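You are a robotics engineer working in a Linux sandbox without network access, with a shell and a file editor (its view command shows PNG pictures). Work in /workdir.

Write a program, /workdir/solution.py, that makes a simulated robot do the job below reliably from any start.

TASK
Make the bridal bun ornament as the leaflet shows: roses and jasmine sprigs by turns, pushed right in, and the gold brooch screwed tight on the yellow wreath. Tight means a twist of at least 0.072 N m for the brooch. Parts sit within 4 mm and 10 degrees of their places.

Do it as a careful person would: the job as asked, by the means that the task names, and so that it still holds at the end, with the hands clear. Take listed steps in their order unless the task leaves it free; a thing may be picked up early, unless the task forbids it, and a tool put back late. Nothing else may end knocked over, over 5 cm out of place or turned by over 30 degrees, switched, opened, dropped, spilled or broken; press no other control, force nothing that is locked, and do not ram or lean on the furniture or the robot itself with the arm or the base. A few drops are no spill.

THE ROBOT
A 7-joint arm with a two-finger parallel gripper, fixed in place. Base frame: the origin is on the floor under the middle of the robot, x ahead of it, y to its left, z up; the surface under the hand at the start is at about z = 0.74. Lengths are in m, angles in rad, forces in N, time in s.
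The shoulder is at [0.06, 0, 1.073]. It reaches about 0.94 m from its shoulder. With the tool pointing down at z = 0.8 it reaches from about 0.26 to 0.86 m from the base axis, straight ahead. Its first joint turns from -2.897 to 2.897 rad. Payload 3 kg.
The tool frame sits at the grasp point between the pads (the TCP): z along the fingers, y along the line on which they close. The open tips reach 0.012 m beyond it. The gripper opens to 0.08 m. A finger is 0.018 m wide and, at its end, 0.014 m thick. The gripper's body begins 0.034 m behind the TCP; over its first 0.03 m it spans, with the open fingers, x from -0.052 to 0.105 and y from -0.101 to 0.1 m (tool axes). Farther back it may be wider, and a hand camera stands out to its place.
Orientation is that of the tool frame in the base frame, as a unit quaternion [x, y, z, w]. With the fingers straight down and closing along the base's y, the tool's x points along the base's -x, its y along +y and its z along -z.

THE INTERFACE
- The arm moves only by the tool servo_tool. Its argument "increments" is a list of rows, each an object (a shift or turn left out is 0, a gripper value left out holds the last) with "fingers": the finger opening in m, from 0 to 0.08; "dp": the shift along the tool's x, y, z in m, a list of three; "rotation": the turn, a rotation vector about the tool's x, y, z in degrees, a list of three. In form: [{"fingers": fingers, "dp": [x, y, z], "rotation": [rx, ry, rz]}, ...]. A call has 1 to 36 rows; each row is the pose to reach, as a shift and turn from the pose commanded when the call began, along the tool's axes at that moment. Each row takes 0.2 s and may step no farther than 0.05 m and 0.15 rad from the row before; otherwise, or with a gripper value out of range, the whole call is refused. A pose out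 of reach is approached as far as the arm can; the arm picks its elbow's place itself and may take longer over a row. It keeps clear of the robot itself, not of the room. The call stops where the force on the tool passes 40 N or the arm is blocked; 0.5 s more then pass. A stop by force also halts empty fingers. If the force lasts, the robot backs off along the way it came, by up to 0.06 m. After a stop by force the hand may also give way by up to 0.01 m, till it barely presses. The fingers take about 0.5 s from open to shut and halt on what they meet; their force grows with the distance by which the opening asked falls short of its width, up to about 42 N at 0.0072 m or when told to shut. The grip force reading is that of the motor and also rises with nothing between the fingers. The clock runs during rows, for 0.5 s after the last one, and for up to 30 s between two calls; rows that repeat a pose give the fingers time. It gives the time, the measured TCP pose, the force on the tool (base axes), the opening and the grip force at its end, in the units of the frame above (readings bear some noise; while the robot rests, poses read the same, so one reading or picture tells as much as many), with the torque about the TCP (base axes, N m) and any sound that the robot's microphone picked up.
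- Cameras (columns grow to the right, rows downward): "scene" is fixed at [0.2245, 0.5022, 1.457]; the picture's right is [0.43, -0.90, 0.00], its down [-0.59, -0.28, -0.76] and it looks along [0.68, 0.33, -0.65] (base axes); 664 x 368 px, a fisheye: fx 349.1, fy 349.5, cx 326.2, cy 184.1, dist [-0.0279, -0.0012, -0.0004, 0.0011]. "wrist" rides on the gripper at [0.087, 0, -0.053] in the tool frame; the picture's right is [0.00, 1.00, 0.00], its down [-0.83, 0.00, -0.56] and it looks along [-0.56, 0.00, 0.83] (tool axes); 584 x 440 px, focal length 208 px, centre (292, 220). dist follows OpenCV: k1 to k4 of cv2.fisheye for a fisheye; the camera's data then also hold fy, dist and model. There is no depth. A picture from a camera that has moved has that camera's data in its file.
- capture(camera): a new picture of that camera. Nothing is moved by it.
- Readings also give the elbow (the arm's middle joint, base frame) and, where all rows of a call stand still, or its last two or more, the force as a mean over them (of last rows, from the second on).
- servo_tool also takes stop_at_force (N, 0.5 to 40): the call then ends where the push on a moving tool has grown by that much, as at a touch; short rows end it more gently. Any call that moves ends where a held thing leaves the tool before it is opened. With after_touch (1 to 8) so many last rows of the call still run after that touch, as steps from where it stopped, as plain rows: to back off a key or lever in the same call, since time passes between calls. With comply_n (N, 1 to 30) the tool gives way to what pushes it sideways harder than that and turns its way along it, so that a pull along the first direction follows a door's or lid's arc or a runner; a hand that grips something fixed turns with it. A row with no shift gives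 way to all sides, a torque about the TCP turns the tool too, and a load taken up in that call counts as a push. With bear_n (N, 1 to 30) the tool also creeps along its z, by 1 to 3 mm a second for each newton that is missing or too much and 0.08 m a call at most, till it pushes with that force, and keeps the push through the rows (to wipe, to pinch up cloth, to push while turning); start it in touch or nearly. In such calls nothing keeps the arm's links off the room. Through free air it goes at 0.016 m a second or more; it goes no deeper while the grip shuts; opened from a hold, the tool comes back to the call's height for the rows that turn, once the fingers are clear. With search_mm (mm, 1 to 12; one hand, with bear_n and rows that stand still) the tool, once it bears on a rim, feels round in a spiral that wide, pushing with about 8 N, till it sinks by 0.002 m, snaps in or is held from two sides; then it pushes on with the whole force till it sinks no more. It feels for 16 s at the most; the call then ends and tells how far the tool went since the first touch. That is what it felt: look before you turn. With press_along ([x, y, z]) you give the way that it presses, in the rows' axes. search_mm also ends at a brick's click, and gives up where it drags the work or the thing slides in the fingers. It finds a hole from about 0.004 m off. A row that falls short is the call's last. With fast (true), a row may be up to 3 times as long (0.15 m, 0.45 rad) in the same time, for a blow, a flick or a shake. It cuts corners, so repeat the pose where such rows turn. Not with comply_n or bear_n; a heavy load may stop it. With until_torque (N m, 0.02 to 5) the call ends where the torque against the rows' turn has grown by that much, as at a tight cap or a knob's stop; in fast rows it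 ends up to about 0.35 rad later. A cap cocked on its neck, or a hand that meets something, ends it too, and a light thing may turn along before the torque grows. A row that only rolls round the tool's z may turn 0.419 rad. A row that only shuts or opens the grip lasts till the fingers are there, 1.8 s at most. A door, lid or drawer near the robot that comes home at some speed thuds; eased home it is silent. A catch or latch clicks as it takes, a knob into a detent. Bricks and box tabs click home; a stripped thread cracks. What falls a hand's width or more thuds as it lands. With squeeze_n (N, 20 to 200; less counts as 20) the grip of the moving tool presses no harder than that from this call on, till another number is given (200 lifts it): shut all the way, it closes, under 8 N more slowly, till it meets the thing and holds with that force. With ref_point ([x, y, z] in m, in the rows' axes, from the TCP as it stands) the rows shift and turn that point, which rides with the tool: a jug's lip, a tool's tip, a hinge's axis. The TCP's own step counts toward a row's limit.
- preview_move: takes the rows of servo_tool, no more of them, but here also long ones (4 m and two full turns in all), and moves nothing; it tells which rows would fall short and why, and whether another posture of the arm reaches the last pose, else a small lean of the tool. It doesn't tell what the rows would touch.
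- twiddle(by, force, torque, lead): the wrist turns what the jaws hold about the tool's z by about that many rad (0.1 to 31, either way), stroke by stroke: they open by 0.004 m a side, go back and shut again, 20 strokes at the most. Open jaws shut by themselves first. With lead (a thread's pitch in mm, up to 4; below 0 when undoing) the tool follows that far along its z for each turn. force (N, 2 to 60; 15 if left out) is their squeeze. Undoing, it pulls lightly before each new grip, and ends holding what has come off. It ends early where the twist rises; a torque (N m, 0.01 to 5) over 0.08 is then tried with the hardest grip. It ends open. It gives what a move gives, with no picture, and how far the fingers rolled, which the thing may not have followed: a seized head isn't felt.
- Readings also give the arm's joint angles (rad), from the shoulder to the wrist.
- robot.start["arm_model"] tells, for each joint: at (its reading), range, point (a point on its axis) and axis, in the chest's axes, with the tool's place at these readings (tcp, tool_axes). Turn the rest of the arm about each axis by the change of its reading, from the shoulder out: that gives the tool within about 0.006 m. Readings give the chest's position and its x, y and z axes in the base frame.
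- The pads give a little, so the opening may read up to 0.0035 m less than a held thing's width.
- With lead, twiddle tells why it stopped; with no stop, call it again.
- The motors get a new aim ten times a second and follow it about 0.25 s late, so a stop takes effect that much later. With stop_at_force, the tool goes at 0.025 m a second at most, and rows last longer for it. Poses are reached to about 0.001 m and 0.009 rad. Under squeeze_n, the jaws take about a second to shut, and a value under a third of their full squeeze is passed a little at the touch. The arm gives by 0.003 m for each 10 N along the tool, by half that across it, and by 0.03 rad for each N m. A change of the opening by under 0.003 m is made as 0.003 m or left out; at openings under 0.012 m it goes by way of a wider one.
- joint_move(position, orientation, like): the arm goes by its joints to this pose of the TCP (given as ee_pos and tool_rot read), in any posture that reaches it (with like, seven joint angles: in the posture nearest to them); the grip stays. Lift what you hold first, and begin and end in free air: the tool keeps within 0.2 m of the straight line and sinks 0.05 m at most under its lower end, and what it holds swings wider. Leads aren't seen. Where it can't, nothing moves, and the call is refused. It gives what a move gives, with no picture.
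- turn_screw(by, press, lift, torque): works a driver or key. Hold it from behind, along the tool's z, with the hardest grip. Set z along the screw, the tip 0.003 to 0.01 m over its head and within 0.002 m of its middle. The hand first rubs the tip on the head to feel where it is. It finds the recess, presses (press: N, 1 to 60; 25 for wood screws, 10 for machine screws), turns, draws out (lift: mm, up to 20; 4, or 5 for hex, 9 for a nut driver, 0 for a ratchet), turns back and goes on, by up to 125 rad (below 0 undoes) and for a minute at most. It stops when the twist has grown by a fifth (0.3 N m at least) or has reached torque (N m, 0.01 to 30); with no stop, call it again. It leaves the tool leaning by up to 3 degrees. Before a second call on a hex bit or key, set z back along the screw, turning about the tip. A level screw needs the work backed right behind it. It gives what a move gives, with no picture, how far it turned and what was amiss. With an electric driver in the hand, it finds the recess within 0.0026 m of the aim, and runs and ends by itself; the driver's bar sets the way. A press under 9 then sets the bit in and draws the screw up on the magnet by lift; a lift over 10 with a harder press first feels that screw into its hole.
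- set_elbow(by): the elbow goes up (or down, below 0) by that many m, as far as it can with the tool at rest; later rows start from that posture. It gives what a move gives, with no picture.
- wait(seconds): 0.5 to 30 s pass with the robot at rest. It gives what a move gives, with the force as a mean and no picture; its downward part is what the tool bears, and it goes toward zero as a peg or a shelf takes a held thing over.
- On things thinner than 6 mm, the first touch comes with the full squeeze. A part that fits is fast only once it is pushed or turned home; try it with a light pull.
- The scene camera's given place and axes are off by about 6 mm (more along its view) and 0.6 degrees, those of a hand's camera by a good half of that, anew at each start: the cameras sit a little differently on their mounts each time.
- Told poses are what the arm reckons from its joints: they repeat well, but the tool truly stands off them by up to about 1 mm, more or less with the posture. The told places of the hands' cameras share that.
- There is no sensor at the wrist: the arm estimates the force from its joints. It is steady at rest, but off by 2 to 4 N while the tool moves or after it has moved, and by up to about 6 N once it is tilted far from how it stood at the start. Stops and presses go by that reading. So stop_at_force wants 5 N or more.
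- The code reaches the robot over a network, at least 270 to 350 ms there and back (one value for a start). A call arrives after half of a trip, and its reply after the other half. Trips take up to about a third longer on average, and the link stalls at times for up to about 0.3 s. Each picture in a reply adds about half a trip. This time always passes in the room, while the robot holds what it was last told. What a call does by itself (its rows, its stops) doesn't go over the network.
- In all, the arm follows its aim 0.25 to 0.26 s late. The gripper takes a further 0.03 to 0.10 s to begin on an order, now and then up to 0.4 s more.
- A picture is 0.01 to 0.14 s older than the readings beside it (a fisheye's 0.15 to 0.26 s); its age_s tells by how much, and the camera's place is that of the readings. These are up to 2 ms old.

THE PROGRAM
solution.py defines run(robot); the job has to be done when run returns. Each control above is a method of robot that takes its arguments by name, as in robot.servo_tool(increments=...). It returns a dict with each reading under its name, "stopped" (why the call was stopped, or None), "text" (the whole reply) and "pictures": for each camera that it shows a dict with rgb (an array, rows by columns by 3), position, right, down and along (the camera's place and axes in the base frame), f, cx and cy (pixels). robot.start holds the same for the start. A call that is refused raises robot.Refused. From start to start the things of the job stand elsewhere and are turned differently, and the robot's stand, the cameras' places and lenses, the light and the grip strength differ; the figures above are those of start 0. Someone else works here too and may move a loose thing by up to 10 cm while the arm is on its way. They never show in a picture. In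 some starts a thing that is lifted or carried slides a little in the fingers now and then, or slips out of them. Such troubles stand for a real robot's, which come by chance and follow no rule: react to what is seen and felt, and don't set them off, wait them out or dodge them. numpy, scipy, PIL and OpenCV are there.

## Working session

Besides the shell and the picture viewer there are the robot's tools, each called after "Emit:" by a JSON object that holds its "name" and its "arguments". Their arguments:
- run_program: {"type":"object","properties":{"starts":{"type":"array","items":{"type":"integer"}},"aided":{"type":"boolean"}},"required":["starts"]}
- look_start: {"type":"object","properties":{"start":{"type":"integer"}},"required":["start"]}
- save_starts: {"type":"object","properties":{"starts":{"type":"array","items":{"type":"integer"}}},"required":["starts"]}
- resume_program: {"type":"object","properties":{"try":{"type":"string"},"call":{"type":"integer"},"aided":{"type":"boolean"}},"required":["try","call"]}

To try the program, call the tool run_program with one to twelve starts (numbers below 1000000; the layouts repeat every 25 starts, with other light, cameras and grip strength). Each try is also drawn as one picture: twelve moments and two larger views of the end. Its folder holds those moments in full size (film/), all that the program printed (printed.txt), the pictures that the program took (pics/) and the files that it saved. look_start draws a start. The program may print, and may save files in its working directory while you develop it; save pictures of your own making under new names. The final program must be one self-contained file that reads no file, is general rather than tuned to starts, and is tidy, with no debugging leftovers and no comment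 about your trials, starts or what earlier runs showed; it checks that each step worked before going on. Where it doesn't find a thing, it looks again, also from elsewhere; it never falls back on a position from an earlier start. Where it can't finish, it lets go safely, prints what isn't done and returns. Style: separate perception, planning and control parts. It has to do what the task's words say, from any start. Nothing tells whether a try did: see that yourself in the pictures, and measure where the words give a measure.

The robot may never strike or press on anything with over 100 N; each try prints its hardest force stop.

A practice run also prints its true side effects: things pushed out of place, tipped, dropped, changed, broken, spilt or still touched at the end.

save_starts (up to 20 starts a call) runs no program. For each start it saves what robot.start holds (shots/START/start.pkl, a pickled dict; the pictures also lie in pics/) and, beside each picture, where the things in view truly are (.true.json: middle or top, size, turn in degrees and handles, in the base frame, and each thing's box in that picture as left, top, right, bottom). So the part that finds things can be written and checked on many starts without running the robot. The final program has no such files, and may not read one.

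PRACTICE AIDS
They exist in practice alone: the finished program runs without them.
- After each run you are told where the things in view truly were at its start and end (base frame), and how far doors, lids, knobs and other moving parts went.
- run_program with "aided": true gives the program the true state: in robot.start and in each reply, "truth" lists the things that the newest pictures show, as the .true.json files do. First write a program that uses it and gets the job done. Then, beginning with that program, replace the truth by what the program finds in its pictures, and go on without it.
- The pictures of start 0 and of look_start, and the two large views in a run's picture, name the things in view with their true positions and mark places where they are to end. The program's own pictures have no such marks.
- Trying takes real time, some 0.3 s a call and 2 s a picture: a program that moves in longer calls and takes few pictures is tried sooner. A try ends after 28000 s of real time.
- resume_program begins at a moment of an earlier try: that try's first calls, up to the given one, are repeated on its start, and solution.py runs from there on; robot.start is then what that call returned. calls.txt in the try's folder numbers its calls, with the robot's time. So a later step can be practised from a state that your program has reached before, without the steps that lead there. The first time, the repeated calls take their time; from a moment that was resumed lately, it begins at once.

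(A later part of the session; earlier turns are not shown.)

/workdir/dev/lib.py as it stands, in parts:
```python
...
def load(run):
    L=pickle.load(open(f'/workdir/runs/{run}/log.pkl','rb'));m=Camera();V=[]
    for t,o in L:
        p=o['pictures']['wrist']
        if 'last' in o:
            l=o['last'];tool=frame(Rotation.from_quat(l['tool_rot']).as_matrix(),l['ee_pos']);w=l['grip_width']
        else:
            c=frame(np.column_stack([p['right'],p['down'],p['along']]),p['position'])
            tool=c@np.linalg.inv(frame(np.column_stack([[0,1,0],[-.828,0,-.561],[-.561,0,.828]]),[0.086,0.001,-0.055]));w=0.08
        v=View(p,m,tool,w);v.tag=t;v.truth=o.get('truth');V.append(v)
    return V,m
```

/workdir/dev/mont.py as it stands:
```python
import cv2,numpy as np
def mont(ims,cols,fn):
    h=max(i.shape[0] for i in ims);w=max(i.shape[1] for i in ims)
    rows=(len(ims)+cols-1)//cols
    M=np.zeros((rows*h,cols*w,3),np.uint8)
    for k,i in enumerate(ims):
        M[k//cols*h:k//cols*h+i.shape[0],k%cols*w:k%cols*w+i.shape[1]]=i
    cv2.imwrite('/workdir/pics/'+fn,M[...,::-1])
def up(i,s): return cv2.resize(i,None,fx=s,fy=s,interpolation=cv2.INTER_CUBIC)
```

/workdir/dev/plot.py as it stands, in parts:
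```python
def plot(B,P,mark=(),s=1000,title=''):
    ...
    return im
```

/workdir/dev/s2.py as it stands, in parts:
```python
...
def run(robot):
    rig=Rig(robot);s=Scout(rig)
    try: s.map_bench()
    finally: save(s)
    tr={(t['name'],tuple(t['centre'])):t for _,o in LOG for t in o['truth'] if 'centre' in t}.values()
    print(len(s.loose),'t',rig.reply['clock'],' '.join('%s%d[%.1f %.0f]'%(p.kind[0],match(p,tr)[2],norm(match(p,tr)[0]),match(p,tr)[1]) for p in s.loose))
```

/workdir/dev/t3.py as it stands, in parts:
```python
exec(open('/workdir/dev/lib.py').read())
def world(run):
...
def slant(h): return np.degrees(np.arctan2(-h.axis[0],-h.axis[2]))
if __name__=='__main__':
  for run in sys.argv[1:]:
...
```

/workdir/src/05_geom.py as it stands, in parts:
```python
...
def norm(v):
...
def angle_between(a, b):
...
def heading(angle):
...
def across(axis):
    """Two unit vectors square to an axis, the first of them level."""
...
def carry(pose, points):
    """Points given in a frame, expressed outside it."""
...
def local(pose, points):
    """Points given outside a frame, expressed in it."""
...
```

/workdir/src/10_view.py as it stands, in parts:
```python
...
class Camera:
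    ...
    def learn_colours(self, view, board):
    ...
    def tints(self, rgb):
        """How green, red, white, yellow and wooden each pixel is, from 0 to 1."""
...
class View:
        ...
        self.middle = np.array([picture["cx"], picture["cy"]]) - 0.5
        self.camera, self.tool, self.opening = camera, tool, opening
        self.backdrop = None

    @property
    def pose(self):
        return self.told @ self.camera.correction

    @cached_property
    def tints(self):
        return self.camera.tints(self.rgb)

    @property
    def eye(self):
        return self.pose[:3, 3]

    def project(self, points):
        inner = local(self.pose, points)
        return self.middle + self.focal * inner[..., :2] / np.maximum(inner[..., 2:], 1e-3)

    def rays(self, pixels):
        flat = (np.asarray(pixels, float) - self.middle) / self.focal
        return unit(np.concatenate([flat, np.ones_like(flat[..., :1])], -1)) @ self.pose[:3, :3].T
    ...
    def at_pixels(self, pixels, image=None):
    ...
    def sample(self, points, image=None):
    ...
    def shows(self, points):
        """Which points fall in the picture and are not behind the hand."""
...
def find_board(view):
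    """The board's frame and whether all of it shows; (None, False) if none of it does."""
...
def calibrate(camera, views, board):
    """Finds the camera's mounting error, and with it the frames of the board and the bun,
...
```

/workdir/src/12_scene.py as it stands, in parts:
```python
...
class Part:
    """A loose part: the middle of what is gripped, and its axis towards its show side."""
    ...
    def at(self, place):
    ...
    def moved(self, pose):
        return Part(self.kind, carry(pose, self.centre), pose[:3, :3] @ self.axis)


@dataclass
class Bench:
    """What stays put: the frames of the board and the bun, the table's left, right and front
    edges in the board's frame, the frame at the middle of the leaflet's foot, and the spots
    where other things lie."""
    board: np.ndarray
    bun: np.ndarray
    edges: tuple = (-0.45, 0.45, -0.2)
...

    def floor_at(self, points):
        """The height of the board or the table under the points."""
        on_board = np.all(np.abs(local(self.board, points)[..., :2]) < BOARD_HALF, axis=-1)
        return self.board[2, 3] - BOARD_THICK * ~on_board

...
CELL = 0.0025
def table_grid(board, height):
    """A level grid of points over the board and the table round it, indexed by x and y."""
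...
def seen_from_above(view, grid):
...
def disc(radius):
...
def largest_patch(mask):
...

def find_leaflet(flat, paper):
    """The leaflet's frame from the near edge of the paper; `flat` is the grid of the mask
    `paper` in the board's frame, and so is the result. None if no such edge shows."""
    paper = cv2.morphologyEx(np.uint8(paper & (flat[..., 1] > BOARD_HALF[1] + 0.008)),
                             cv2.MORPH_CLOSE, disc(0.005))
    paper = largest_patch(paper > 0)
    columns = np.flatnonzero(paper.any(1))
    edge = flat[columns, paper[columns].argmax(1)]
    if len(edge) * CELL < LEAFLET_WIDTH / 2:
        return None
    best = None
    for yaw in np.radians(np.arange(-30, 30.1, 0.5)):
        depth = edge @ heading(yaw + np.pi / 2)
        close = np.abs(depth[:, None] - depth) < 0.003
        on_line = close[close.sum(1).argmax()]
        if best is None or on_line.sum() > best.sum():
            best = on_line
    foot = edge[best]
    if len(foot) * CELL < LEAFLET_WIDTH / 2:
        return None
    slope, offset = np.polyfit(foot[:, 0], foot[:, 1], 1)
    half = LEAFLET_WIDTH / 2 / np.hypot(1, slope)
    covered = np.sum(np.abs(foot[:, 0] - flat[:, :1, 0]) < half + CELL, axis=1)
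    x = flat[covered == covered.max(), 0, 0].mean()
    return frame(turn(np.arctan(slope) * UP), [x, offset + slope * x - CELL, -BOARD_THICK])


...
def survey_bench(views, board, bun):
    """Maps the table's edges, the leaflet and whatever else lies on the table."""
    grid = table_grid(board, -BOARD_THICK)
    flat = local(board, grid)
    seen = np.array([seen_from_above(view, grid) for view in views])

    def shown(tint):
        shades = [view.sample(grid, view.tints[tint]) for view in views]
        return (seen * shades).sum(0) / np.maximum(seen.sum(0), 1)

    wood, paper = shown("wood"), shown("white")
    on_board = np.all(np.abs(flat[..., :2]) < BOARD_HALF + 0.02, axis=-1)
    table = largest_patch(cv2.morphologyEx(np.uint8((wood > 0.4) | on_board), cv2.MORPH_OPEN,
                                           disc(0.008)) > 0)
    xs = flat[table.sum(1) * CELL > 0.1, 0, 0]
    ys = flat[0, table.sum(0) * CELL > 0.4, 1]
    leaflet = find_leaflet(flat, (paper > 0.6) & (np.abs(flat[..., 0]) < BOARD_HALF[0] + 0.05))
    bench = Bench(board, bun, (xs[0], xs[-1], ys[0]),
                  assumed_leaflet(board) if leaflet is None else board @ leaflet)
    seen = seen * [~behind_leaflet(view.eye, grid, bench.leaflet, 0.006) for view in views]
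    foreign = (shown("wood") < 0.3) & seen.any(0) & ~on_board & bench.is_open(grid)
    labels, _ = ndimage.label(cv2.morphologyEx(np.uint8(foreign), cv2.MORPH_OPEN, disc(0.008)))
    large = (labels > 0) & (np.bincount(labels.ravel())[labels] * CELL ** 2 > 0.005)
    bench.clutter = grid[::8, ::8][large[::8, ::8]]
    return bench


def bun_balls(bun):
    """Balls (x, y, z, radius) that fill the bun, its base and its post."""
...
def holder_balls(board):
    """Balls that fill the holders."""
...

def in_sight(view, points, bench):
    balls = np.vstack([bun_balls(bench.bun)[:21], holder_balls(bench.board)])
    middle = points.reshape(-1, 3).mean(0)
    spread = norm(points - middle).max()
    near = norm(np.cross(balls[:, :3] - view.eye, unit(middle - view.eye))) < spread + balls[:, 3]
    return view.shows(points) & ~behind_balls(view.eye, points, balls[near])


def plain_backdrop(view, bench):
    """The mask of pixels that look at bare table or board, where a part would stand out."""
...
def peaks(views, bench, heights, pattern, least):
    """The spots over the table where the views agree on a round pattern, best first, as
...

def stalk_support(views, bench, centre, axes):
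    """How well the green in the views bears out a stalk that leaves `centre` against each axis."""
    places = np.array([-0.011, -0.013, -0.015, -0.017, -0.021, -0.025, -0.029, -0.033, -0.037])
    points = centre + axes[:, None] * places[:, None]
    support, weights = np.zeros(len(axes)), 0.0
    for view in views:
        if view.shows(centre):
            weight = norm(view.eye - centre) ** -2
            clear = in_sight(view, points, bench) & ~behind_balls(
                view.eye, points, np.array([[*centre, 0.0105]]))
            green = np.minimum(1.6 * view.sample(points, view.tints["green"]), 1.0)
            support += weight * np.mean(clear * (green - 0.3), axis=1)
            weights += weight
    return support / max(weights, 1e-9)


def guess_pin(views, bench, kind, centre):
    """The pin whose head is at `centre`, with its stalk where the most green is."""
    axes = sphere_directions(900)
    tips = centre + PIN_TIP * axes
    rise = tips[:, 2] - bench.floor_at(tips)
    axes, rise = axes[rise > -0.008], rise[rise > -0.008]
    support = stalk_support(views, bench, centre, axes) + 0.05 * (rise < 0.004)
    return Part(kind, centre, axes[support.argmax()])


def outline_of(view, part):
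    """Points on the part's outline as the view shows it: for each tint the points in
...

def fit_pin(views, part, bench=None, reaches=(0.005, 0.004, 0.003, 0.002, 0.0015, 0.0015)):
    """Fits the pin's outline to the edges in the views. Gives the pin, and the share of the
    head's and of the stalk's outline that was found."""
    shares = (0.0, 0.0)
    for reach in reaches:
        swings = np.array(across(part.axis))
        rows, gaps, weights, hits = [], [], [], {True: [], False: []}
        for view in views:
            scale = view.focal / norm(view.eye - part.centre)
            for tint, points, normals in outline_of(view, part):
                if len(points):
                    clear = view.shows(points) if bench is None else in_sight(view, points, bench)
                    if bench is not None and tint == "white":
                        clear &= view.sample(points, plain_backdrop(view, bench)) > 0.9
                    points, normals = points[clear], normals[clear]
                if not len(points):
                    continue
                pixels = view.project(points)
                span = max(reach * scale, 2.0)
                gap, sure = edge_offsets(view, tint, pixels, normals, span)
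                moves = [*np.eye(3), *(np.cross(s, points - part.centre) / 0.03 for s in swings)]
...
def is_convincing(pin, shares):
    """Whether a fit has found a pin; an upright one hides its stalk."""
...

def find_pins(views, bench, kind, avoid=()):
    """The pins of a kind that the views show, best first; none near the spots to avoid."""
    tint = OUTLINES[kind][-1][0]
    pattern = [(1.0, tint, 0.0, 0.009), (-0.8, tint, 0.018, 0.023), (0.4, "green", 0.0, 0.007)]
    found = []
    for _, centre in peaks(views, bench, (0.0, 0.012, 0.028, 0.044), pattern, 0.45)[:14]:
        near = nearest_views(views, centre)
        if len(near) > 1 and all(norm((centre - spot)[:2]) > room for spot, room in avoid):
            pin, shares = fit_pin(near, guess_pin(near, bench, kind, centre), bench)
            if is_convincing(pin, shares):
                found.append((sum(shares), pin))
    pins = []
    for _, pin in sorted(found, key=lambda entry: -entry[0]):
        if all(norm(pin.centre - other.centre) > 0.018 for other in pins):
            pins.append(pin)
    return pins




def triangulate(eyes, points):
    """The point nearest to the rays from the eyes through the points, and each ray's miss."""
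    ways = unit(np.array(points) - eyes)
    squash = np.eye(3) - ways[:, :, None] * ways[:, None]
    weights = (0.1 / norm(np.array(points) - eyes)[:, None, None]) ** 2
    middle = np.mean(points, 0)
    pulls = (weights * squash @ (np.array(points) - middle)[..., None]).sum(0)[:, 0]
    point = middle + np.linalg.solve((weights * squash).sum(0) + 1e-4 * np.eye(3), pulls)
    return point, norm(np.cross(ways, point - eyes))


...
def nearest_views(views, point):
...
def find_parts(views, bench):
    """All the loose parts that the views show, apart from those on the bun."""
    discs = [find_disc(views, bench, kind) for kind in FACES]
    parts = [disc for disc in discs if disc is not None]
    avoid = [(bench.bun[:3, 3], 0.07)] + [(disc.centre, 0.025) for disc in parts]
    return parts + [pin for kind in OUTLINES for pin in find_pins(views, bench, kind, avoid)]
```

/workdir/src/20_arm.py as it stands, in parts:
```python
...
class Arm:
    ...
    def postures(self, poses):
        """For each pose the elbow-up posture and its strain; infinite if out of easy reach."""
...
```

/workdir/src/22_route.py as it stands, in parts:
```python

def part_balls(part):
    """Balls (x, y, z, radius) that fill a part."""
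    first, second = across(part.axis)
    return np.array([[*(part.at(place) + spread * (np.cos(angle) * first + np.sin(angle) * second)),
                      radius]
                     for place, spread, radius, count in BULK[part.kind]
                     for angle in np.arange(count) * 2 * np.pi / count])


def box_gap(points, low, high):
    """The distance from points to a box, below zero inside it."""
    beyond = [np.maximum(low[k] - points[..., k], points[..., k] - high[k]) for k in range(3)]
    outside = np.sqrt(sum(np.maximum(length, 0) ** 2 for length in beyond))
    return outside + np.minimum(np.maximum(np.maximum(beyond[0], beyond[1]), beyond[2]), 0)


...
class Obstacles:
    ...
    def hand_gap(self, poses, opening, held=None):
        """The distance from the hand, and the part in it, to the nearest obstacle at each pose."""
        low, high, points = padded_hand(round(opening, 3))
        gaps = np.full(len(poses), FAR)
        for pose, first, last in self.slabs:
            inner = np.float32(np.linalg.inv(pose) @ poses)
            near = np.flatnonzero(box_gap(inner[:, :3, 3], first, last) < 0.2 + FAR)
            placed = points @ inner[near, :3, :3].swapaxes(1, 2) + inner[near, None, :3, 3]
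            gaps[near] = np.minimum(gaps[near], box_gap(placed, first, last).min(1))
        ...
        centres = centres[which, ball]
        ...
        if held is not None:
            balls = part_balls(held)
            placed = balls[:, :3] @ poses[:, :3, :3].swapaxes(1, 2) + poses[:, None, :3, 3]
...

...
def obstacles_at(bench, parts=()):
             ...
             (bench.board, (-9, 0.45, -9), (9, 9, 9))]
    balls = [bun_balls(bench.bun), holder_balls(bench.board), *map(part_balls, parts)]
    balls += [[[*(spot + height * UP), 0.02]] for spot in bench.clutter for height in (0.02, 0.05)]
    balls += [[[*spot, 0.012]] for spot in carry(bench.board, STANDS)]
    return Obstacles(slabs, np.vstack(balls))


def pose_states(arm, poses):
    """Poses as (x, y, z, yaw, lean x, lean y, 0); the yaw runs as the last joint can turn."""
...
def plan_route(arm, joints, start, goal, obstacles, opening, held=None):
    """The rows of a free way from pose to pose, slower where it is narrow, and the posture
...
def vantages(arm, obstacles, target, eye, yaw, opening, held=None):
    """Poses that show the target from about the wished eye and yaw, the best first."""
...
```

```bash
cd /workdir && tail -3 runs/011_start19/calls.txt | cut -c1-600; cat > /tmp/v.py <<'E'
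__name__='x';exec(open('/workdir/dev/t3.py').read());exec(open('/workdir/dev/plot.py').read())
L=pickle.load(open('runs/011_start19/log.pkl','rb'))
for t,o in L: print(np.array(o['last']['joint angles']),o['last']['ee_pos'])
ims=[]
for run,pts in(('010_start15',[[0.28, 0.443, 0.764]]),('011_start20',[[0.719, 0.508, 0.753],[0.543, 0.681, 0.763]]),('011_start22',[[0.44, 0.404, 0.766]])):
    V,m=load(run);w=pickle.load(open(f'runs/{run}/world.pkl','rb'));vars(m).update(w[2]);B=Bench(**w[0]);print(B.edges)
    for p in np.array(pts):
        row=[]
        for v in nearest_views(V,p):
            u=v.project(p)
            g=np.stack(np.meshgrid(np.arange(-40,40,1/3),np.arange(-40,40,1/3)),-1)+u
            im=v.at_pixels(g);im[...,1]*=0.6+0.4*v.at_pixels(g,plain_backdrop(v,B))
            row.append(np.uint8(im))
        ims+=row+[row[0]*0]*(6-len(row))
mont(ims,6,'m1.png')
E
python /tmp/v.py
```

```text
11 23.0 s servo_tool
12 23.4 s capture
13 26.7 s servo_tool
[ 1.216 -0.515  0.288  2.461  0.15   1.178  1.41 ] [0.071, 0.3979, 1.1101]
[ 0.88   0.178 -0.161  2.183  0.045  0.78  -0.093] [0.4764, 0.366, 0.9487]
[ 1.445  0.677  0.056  1.396 -0.042  1.072  0.724] [0.1214, 0.7236, 0.9479]
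[ 1.332  0.459 -0.237  1.857  0.136  0.838  1.466] [0.3424, 0.5737, 0.9186]
[ 1.176  0.429 -0.044  1.885  0.03   0.833  0.333] [0.3265, 0.5732, 0.9199]
[ 0.988  0.454  0.188  1.861 -0.117  0.84  -1.028] [0.3148, 0.5855, 0.9184]
[ 0.716  0.305  0.44   2.061 -0.171  0.812 -2.587] [0.3047, 0.5327, 0.939]
(np.float64(-0.5775000000000013), np.float64(0.6174999999999727), np.float64(-0.19749999999999981))
(np.float64(-0.5775000000000016), np.float64(0.617499999999973), np.float64(-0.19749999999999981))
(np.float64(-0.5775000000000015), np.float64(0.6149999999999728), np.float64(-0.2))
```

View /workdir/pics/m1.png

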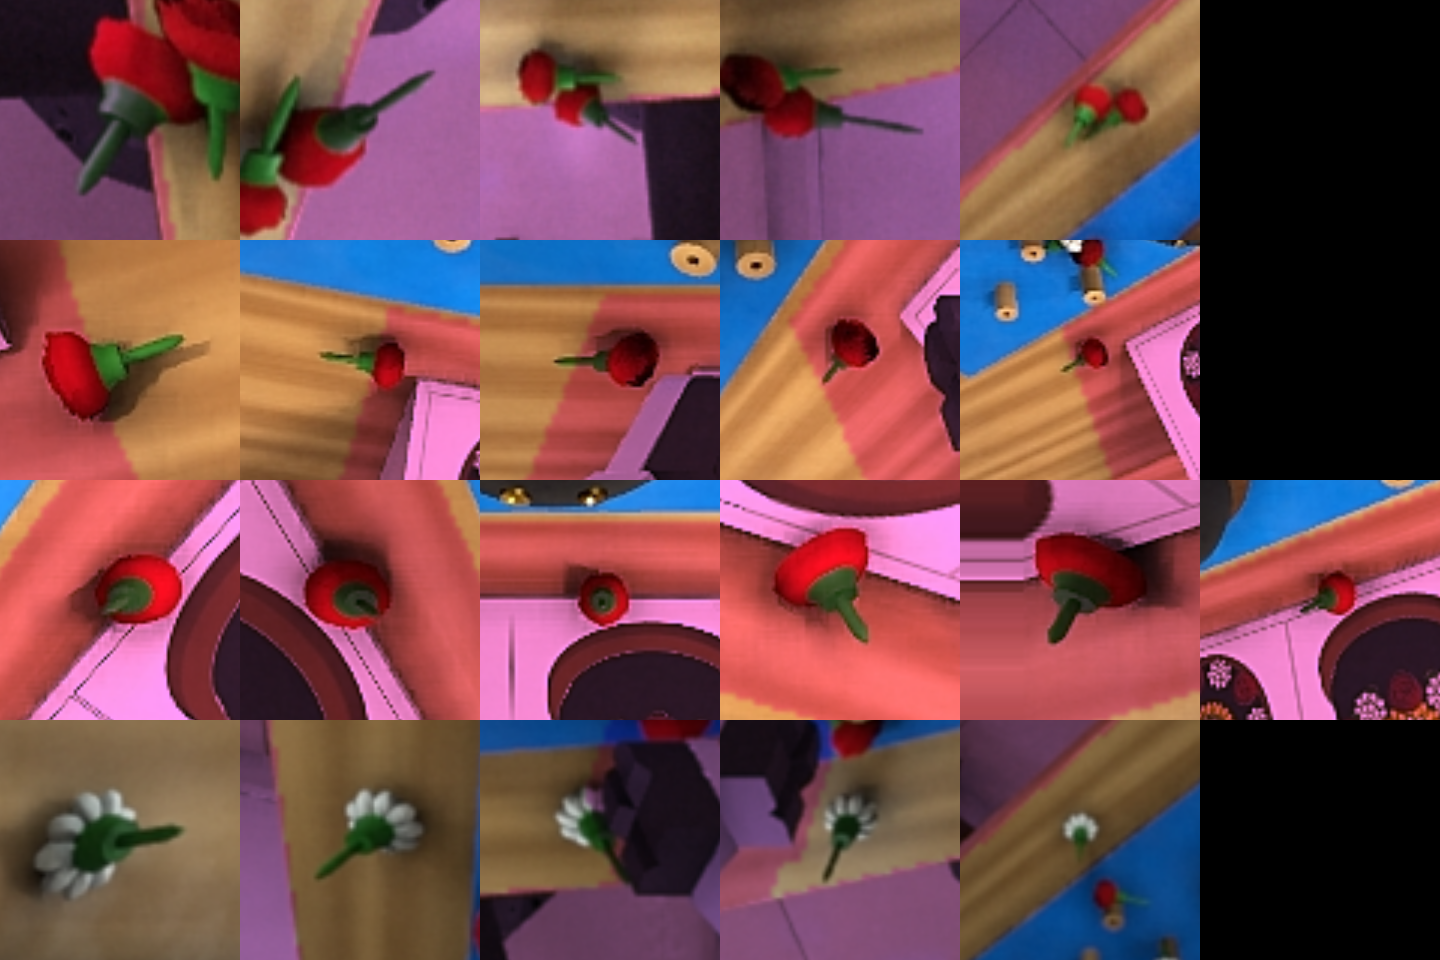

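```bash
cd /workdir && cat >> dev/lib.py <<'E'
def full(run):
    V,m=load(run);w=pickle.load(open(f'/workdir/runs/{run}/world.pkl','rb'));vars(m).update(w[2])
    return V,Bench(**w[0]),[Part(**p) for p in w[1]],Arm(w[3])
OFF={'rose':-0.016,'jasmine':-0.016,'wreath':-0.0057,'brooch':-0.008}
def match(p,truth):
    c=p.at(OFF[p.kind]);t=min([t for t in truth if p.kind in t['name']],key=lambda t:norm(c-t['centre']))
    return (c-t['centre'])*1000,np.degrees(angle_between(p.axis,UP))-t['tilt'],t['tilt']
def crop(v,p,parts=(),r=0.05,n=240):
    u=v.project(p);h=r*v.focal/max(local(v.pose,p)[2],0.03);s=n/2/h
    g=np.stack(np.meshgrid((np.arange(n)-n/2)/s,(np.arange(n)-n/2)/s),-1)+u
    im=np.uint8(v.at_pixels(g)).copy()
    for q in parts:
        if q.kind in OUTLINES:
            for t,pts,_ in outline_of(v,q):
                for w in (v.project(pts)-u)*s+n/2: cv2.circle(im,(int(round(w[0])),int(round(w[1]))),0,(255,255,0),-1)
        else: cv2.drawMarker(im,tuple(int(round(x)) for x in (v.project(q.centre)-u)*s+n/2),(0,255,0),0,8)
    return im
E
cat > /tmp/v.py <<'E'
exec(open('/workdir/dev/lib.py').read())
V,B,P,arm=full('011_start20')
print(V[0].camera.wood,V[0].camera.blue)
grid=table_grid(B.board,-BOARD_THICK)
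seen = np.array([seen_from_above(view, grid) for view in V])
sh=lambda t:(seen*[v.sample(grid,v.tints[t]) for v in V]).sum(0)/np.maximum(seen.sum(0),1)
ims=[np.uint8(255*np.stack([sh('wood'),sh('white')>.6,sh('white')],-1)).swapaxes(0,1)[::-1],np.uint8(V[4].rgb),np.uint8(V[0].rgb)]
V,B,P,arm=full('011_start19')
ims.append(np.uint8(V[0].rgb))
mont(ims,2,'m1.png')
L=pickle.load(open('runs/011_start19/log.pkl','rb'));q=np.array(L[-1][1]['last']['joint angles'])
ob=obstacles_at(B);t,e,y=BACK_STOPS[0]
G=vantages(arm,ob,carry(B.board,t),carry(B.board,e),np.radians(y-45),.08)
r=plan_route(arm,q,V[-1].tool,G[0],ob,.08);print(r[1],len(r[0]),arm.low,arm.high,pose_states(arm,G[:1]),arm.postures(G[:1]))
E
python /tmp/v.py
```

```text
[231.2363 159.3087  93.0986] [ 35.4684 119.4207 201.3015]
[ 1.2915  0.701   0.2903  1.4553 -0.6213  0.8971 -1.7984] 7 [-2.8623 -1.7279 -2.8623  0.1047 -2.8623 -0.576  -3.6477] [2.8623 1.7279 2.8623 3.0369 2.8623 3.1241 2.0769] [[ 0.1399  0.7488  0.9424  3.6652  0.3023  0.1745 -0.    ]] (array([[ 1.5894,  0.6782, -0.0981,  1.4766, -0.3165,  0.8204, -1.949 ]]), array([0.193]))
```

View /workdir/pics/m1.png

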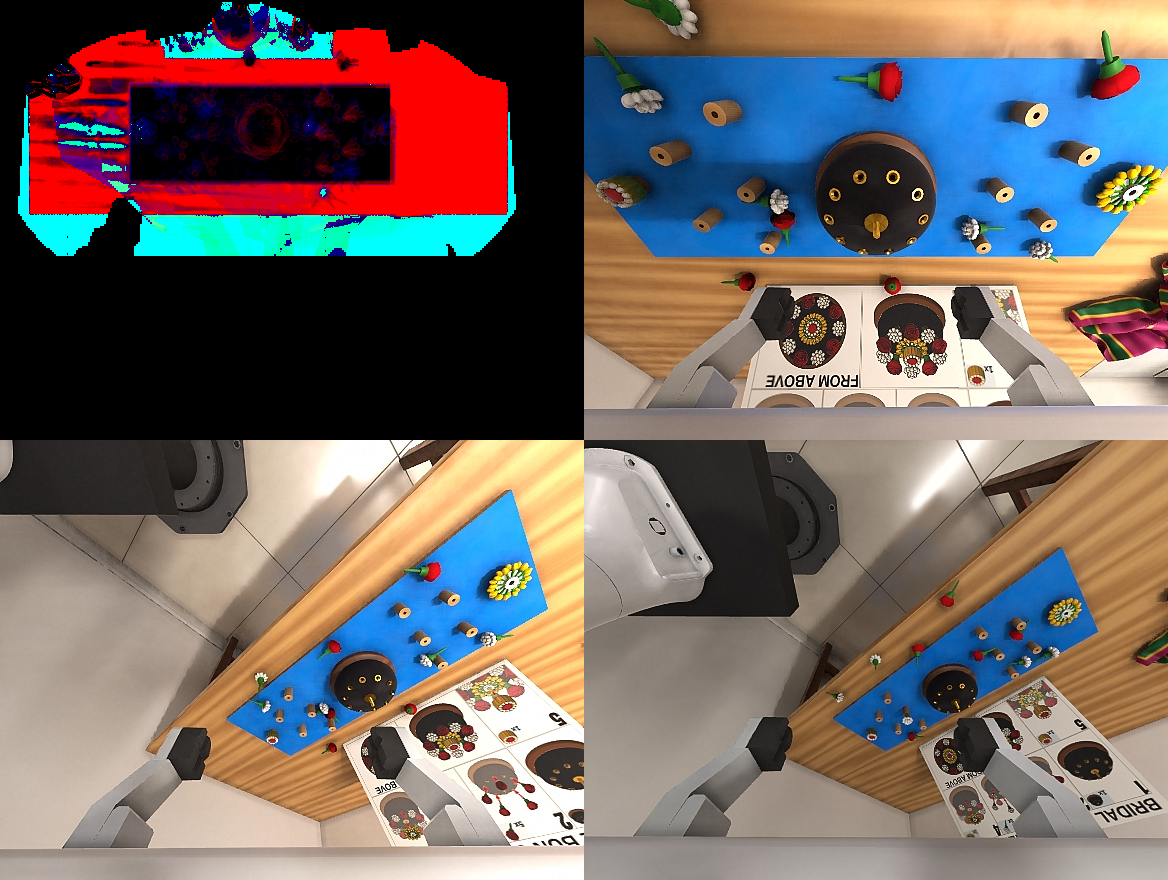

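```bash
cd /workdir && python - <<'E'
p='/workdir/src/12_scene.py';s=open(p).read()
s=s.replace('''    paper = largest_patch(paper > 0)
    columns''','''    paper = large_patches(paper, 0.002)
    columns''')
s=s.replace('''def find_leaflet(''','''def large_patches(mask, area):
    labels, _ = ndimage.label(mask)
    return (labels > 0) & (np.bincount(labels.ravel())[labels] * CELL ** 2 > area)


def find_leaflet(''')
s=s.replace('''    labels, _ = ndimage.label(cv2.morphologyEx(np.uint8(foreign), cv2.MORPH_OPEN, disc(0.008)))
    large = (labels > 0) & (np.bincount(labels.ravel())[labels] * CELL ** 2 > 0.005)
''','''    large = large_patches(cv2.morphologyEx(np.uint8(foreign), cv2.MORPH_OPEN, disc(0.008)), 0.005)
''')
a=s.index("def find_pins(");b=s.index("def triangulate(")
s=s[:a]+'''def locate_pin(views, bench, kind, centre, others=()):
    """The best fit of a pin with its head near `centre`, and its shares of outline."""
    fits = []
    for _ in range(3):
        fits.append(fit_pin(views, guess_pin(views, bench, kind, centre, others), bench, others))
        centre = fits[-1][0].centre
        if fits[-1][1][0] < 0.45 or min(fits[-1][1]) > 0.85:
            break
    return max(fits, key=lambda fit: sum(fit[1]))


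def find_pins(views, bench, avoid):
    """The pins that the views show; none near the spots to avoid, given as (spot, radius)."""
    doubtful, pins = [], []
    for kind, pieces in OUTLINES.items():
        tint = pieces[-1][0]
        pattern = [(1.0, tint, 0.0, 0.009), (-0.8, tint, 0.018, 0.023), (0.5, "green", 0.0, 0.007)]
        doubtful += [(score, kind, centre) for score, centre in
                     peaks(views, bench, (-0.002, 0.012, 0.028, 0.044), pattern, 0.4)[:14]
                     if all(norm((centre - spot)[:2]) > room for spot, room in avoid)]
    doubtful.sort(key=lambda peak: -peak[0])
    for _, kind, centre in 2 * doubtful:
        near = nearest_views(views, centre)
        if len(near) > 1 and all(norm(centre - other.centre) > 0.016 for other in pins):
            pin, shares = locate_pin(near, bench, kind, centre, pins)
            if is_convincing(pin, shares) and all(
                    norm(pin.centre - other.centre) > 0.018 for other in pins):
                pins.append(pin)
    return pins


'''+s[b:]
s=s.replace("    return parts + [pin for kind in OUTLINES for pin in find_pins(views, bench, kind, avoid)]","    return parts + find_pins(views, bench, avoid)")
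s=s.replace('''def in_sight(view, points, bench):
    balls = np.vstack([bun_balls(bench.bun)[:21], holder_balls(bench.board)])
''','''def in_sight(view, points, bench, others):
    """Which points neither the hand, the bun, the holders nor the other parts hide."""
    balls = np.vstack([bench.fixtures, *(part.balls for part in others)])
''')
s=s.replace("def stalk_support(views, bench, centre, axes):","def stalk_support(views, bench, centre, axes, others):").replace("clear = in_sight(view, points, bench) & ~","clear = in_sight(view, points, bench, others) & ~")
s=s.replace("def guess_pin(views, bench, kind, centre):","def guess_pin(views, bench, kind, centre, others):").replace("stalk_support(views, bench, centre, axes) +","stalk_support(views, bench, centre, axes, others) +")
s=s.replace("def fit_pin(views, part, bench=None, reaches=(0.005, 0.004, 0.003, 0.002, 0.0015, 0.0015)):","def fit_pin(views, part, bench, others=(), reaches=(0.005, 0.004, 0.003, 0.002, 0.0015, 0.0015)):")
s=s.replace('''view.shows(points) if bench is None else in_sight(view, points, bench)
                    if bench is not None and tint''','''in_sight(view, points, bench, others)
                    if tint''')
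s=s.replace('''        return Part(self.kind, carry(pose, self.centre), pose[:3, :3] @ self.axis)
''','''        return Part(self.kind, carry(pose, self.centre), pose[:3, :3] @ self.axis)

    @cached_property
    def balls(self):
        """Balls (x, y, z, radius) that fill the part."""
        plane = np.array([*across(self.axis), self.axis])
        return np.array([[*(self.at(place) + spread * spoke), radius]
                         for place, spread, radius, count in BULK[self.kind]
                         for spoke in heading(np.arange(count) * 2 * np.pi / count) @ plane])
''')
s=s.replace('''    def floor_at(self, points):''','''    @cached_property
    def fixtures(self):
        """Balls that fill the bun, the holders and the stands of the wreath and the brooch."""
        stands = [[*spot, 0.009] for spot in carry(self.board, STANDS)]
        return np.vstack([bun_balls(self.bun), holder_balls(self.board), stands])

    def floor_at(self, points):''')
open(p,'w').write(s)
p='/workdir/src/22_route.py';s=open(p).read()
a=s.index("def part_balls");b=s.index("def box_gap")
s=s[:a]+s[b:]
s=s.replace("balls = part_balls(held)","balls = held.balls").replace("[bun_balls(bench.bun), holder_balls(bench.board), *map(part_balls, parts)]","[bench.fixtures, *(part.balls for part in parts)]").replace("    balls += [[[*spot, 0.012]] for spot in carry(bench.board, STANDS)]\n","")
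open(p,'w').write(s)
E
cat > dev/t1.py <<'E'
exec(open('/workdir/dev/lib.py').read())
def one(run):
    V,m=load(run);t0=time.time()
    V=V[[find_board(v)[1] for v in V].index(True):][:9]
    board,whole=find_board(V[0]);m.learn_colours(V[0],board)
    B=survey_bench(V,*calibrate(m,V,board))
    tr={ (t['name'],tuple(t['centre'])):t for v in V for t in v.truth if 'centre' in t}.values()
    lf=[t for t in tr if 'leaflet' in t['name']]
    P=find_parts(V,B);n=run.split('start')[1]
    st=pickle.load(open(f'/workdir/shots/{n}/start.pkl','rb'));st.pop('pictures')
    pickle.dump(({k:v for k,v in vars(B).items() if k!='fixtures'},[dict(kind=p.kind,centre=p.centre,axis=p.axis) for p in P],vars(m),st),open(f'/workdir/runs/{run}/world.pkl','wb'))
    M=[match(p,tr) for p in P]
    return f"{run} n{len(P)} leaf{np.round(local(B.leaflet,lf[0]['centre'])[:2]*1000)} cl{len(B.clutter)} "+' '.join('%s%d[%.1f %.0f]'%(p.kind[0],x[2],norm(x[0]),x[1]) for p,x in zip(P,M) if norm(x[0])>2 or abs(x[1])>4)+' %.0fs'%(time.time()-t0)
if __name__=='__main__':
    from multiprocessing import Pool
    for s in Pool(2).imap(one,sys.argv[1:]): print(s,flush=True)
E
echo 009_start0 008_start{1..7} 010_start{8..16} 011_start{17..24} > dev/all.txt
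OMP_NUM_THREADS=1 OPENBLAS_NUM_THREADS=1 python dev/t1.py $(cat dev/all.txt)
```

```text
009_start0 n12 leaf[ 0. 95.] cl29 j90[2.3 0] 31s
008_start1 n12 leaf[ 2. 96.] cl37 j180[3.8 -11] j72[2.6 17] 33s
008_start2 n12 leaf[ 2. 95.] cl38 j180[2.1 -10] r54[2.2 -0] 28s
008_start3 n12 leaf[21. 94.] cl35 j0[2.2 6] 26s
008_start4 n12 leaf[ 2. 95.] cl19 j180[1.7 -6] 25s
008_start5 n12 leaf[ 1. 94.] cl40 j71[3.9 21] 26s
008_start6 n12 leaf[ 1. 95.] cl20 j180[2.8 -13] 24s
008_start7 n11 leaf[-1. 94.] cl34 r72[3.0 -2] j0[2.6 8] r138[2.0 -1] 21s
010_start8 n12 leaf[ 1. 95.] cl37  26s
010_start9 n12 leaf[ 0. 94.] cl0  27s
010_start10 n12 leaf[ 2. 95.] cl20  25s
010_start11 n12 leaf[ 1. 95.] cl30 j0[1.6 5] 28s
010_start12 n12 leaf[-1. 94.] cl33  25s
010_start13 n12 leaf[ 1. 94.] cl29  20s
010_start14 n12 leaf[ 1. 95.] cl26  23s
010_start15 n11 leaf[-1. 94.] cl0 j0[1.1 4] 19s
010_start16 n12 leaf[-0. 96.] cl42  27s
011_start17 n12 leaf[ 1. 95.] cl23 j0[0.7 4] 19s
011_start18 n12 leaf[ 1. 94.] cl13  27s
011_start19 n13 leaf[ 2. 92.] cl0 w0[6.0 0] b0[6.2 0] r90[5.7 -0] r90[5.4 -0] j0[6.3 4] j180[6.9 -0] j90[4.7 0] r90[5.3 -2] r90[5.9 1] j72[6.2 -2] j90[4.4 1] r139[6.1 1] j72[43.8 -7] 15s
011_start20 n11 leaf[ 1. 92.] cl19  25s
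011_start21 n11 leaf[-6. 94.] cl33  22s
011_start22 n12 leaf[-1. 95.] cl26 j180[3.3 -19] 19s
011_start23 n12 leaf[-0. 94.] cl0  17s
011_start24 n12 leaf[ 1. 95.] cl34 j90[0.2 -4] 20s
```

```bash
cd /workdir && cat > dev/t4.py <<'E'
exec(open('/workdir/dev/lib.py').read())
ims=[]
for run in sys.argv[1:]:
    V,B,P,arm=full(run)
    tr={ (t['name'],tuple(t['centre'])):t for v in V for t in v.truth if 'centre' in t}.values()
    for t in tr:
        kind=t['name'].split()[0]
        if kind in PIN_KINDS:
            p=min([p for p in P if p.kind==kind],key=lambda p:norm(p.at(-.016)-t['centre']))
            e=norm(p.at(-.016)-t['centre']);dt=np.degrees(angle_between(p.axis,UP))-t['tilt']
            if e>0.005 or abs(dt)>12:
                oth=[q for q in P if q is not p or e>0.005]
                if e>0.005:
                    tint = OUTLINES[kind][-1][0]
                    pk=min(peaks(V,B,(-0.002, 0.012, 0.028, 0.044),[(1.0, tint, 0.0, 0.009), (-0.8, tint, 0.018, 0.023), (0.5, "green", 0.0, 0.007)],0.1),key=lambda k:norm(k[1]-t['centre']))
                    print('peak',pk[0],pk[1]-t['centre'],end=' ');c=pk[1]
                else: c=p.centre
                N=nearest_views(V,c);p,sh=locate_pin(N,B,kind,c,oth)
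                print(run,kind,t['tilt'],np.round(sh,2),match(p,tr))
                row=[crop(v,p.at(-.01),[p],.04,200) for v in N];ims+=row+[row[0]*0]*(6-len(row))
mont(ims,6,'m1.png')
E
python dev/t4.py 008_start{1,5,7} 010_start15 011_start{20,21,22}; python - <<'E'
exec(open('/workdir/dev/lib.py').read())
for r in open('/workdir/dev/all.txt').read().split()[8:]:
    w=pickle.load(open(f'/workdir/runs/{r}/world.pkl','rb'));print(r[9:],'%.1f %.1f'%(w[0]['board'][2,3]*1000-752,w[0]['bun'][2,3]*1000-752),end='; ')
E
```

```text
008_start1 jasmine 72 [0.89 0.8 ] (array([-0.4643, -0.7128,  2.4756]), np.float64(16.42065504986067), 72)
008_start5 jasmine 71 [0.87 0.82] (array([0.2285, 1.9733, 3.4941]), np.float64(19.61655291395863), 71)
peak 0.953853746443063 [ 0.002   0.0022 -0.0171] 008_start7 jasmine 180 [0.69 0.72] (array([ 1.1501, -2.9452, -2.8692]), np.float64(-22.89859786158155), 180)
peak 0.2867827918926795 [ 0.0109 -0.0043 -0.0003] 010_start15 rose 138 [0.04 0.31] (array([ -5.2616,  -1.9216, -10.2415]), np.float64(-79.80697073644964), 138)
peak 0.3605470816577321 [-0.0016 -0.0012  0.0009] 011_start20 rose 132 [0.95 0.97] (array([-0.3602,  1.4283,  0.1029]), np.float64(0.024141996496666707), 132)
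peak 0.9403800680910182 [ 0.0064 -0.0035 -0.0022] 011_start21 jasmine 84 [0.37 0.51] (array([-2.8568, -4.0844, 10.3133]), np.float64(58.18555790394251), 84)
011_start22 jasmine 180 [0.76 0.63] (array([ 1.3944,  2.4332, -1.8518]), np.float64(-21.194854992465878), 180)
8 0.7 0.6; 9 0.5 0.7; 10 0.4 0.4; 11 0.1 0.2; 12 -0.2 -0.1; 13 0.3 0.4; 14 1.1 1.1; 15 -0.3 -0.2; 16 -0.2 -0.2; 17 0.5 0.6; 18 0.7 0.7; 19 -5.5 -5.2; 20 -0.1 -0.0; 21 -0.2 0.0; 22 0.2 0.1; 23 0.3 0.4; 24 -0.6 -0.8; 
```

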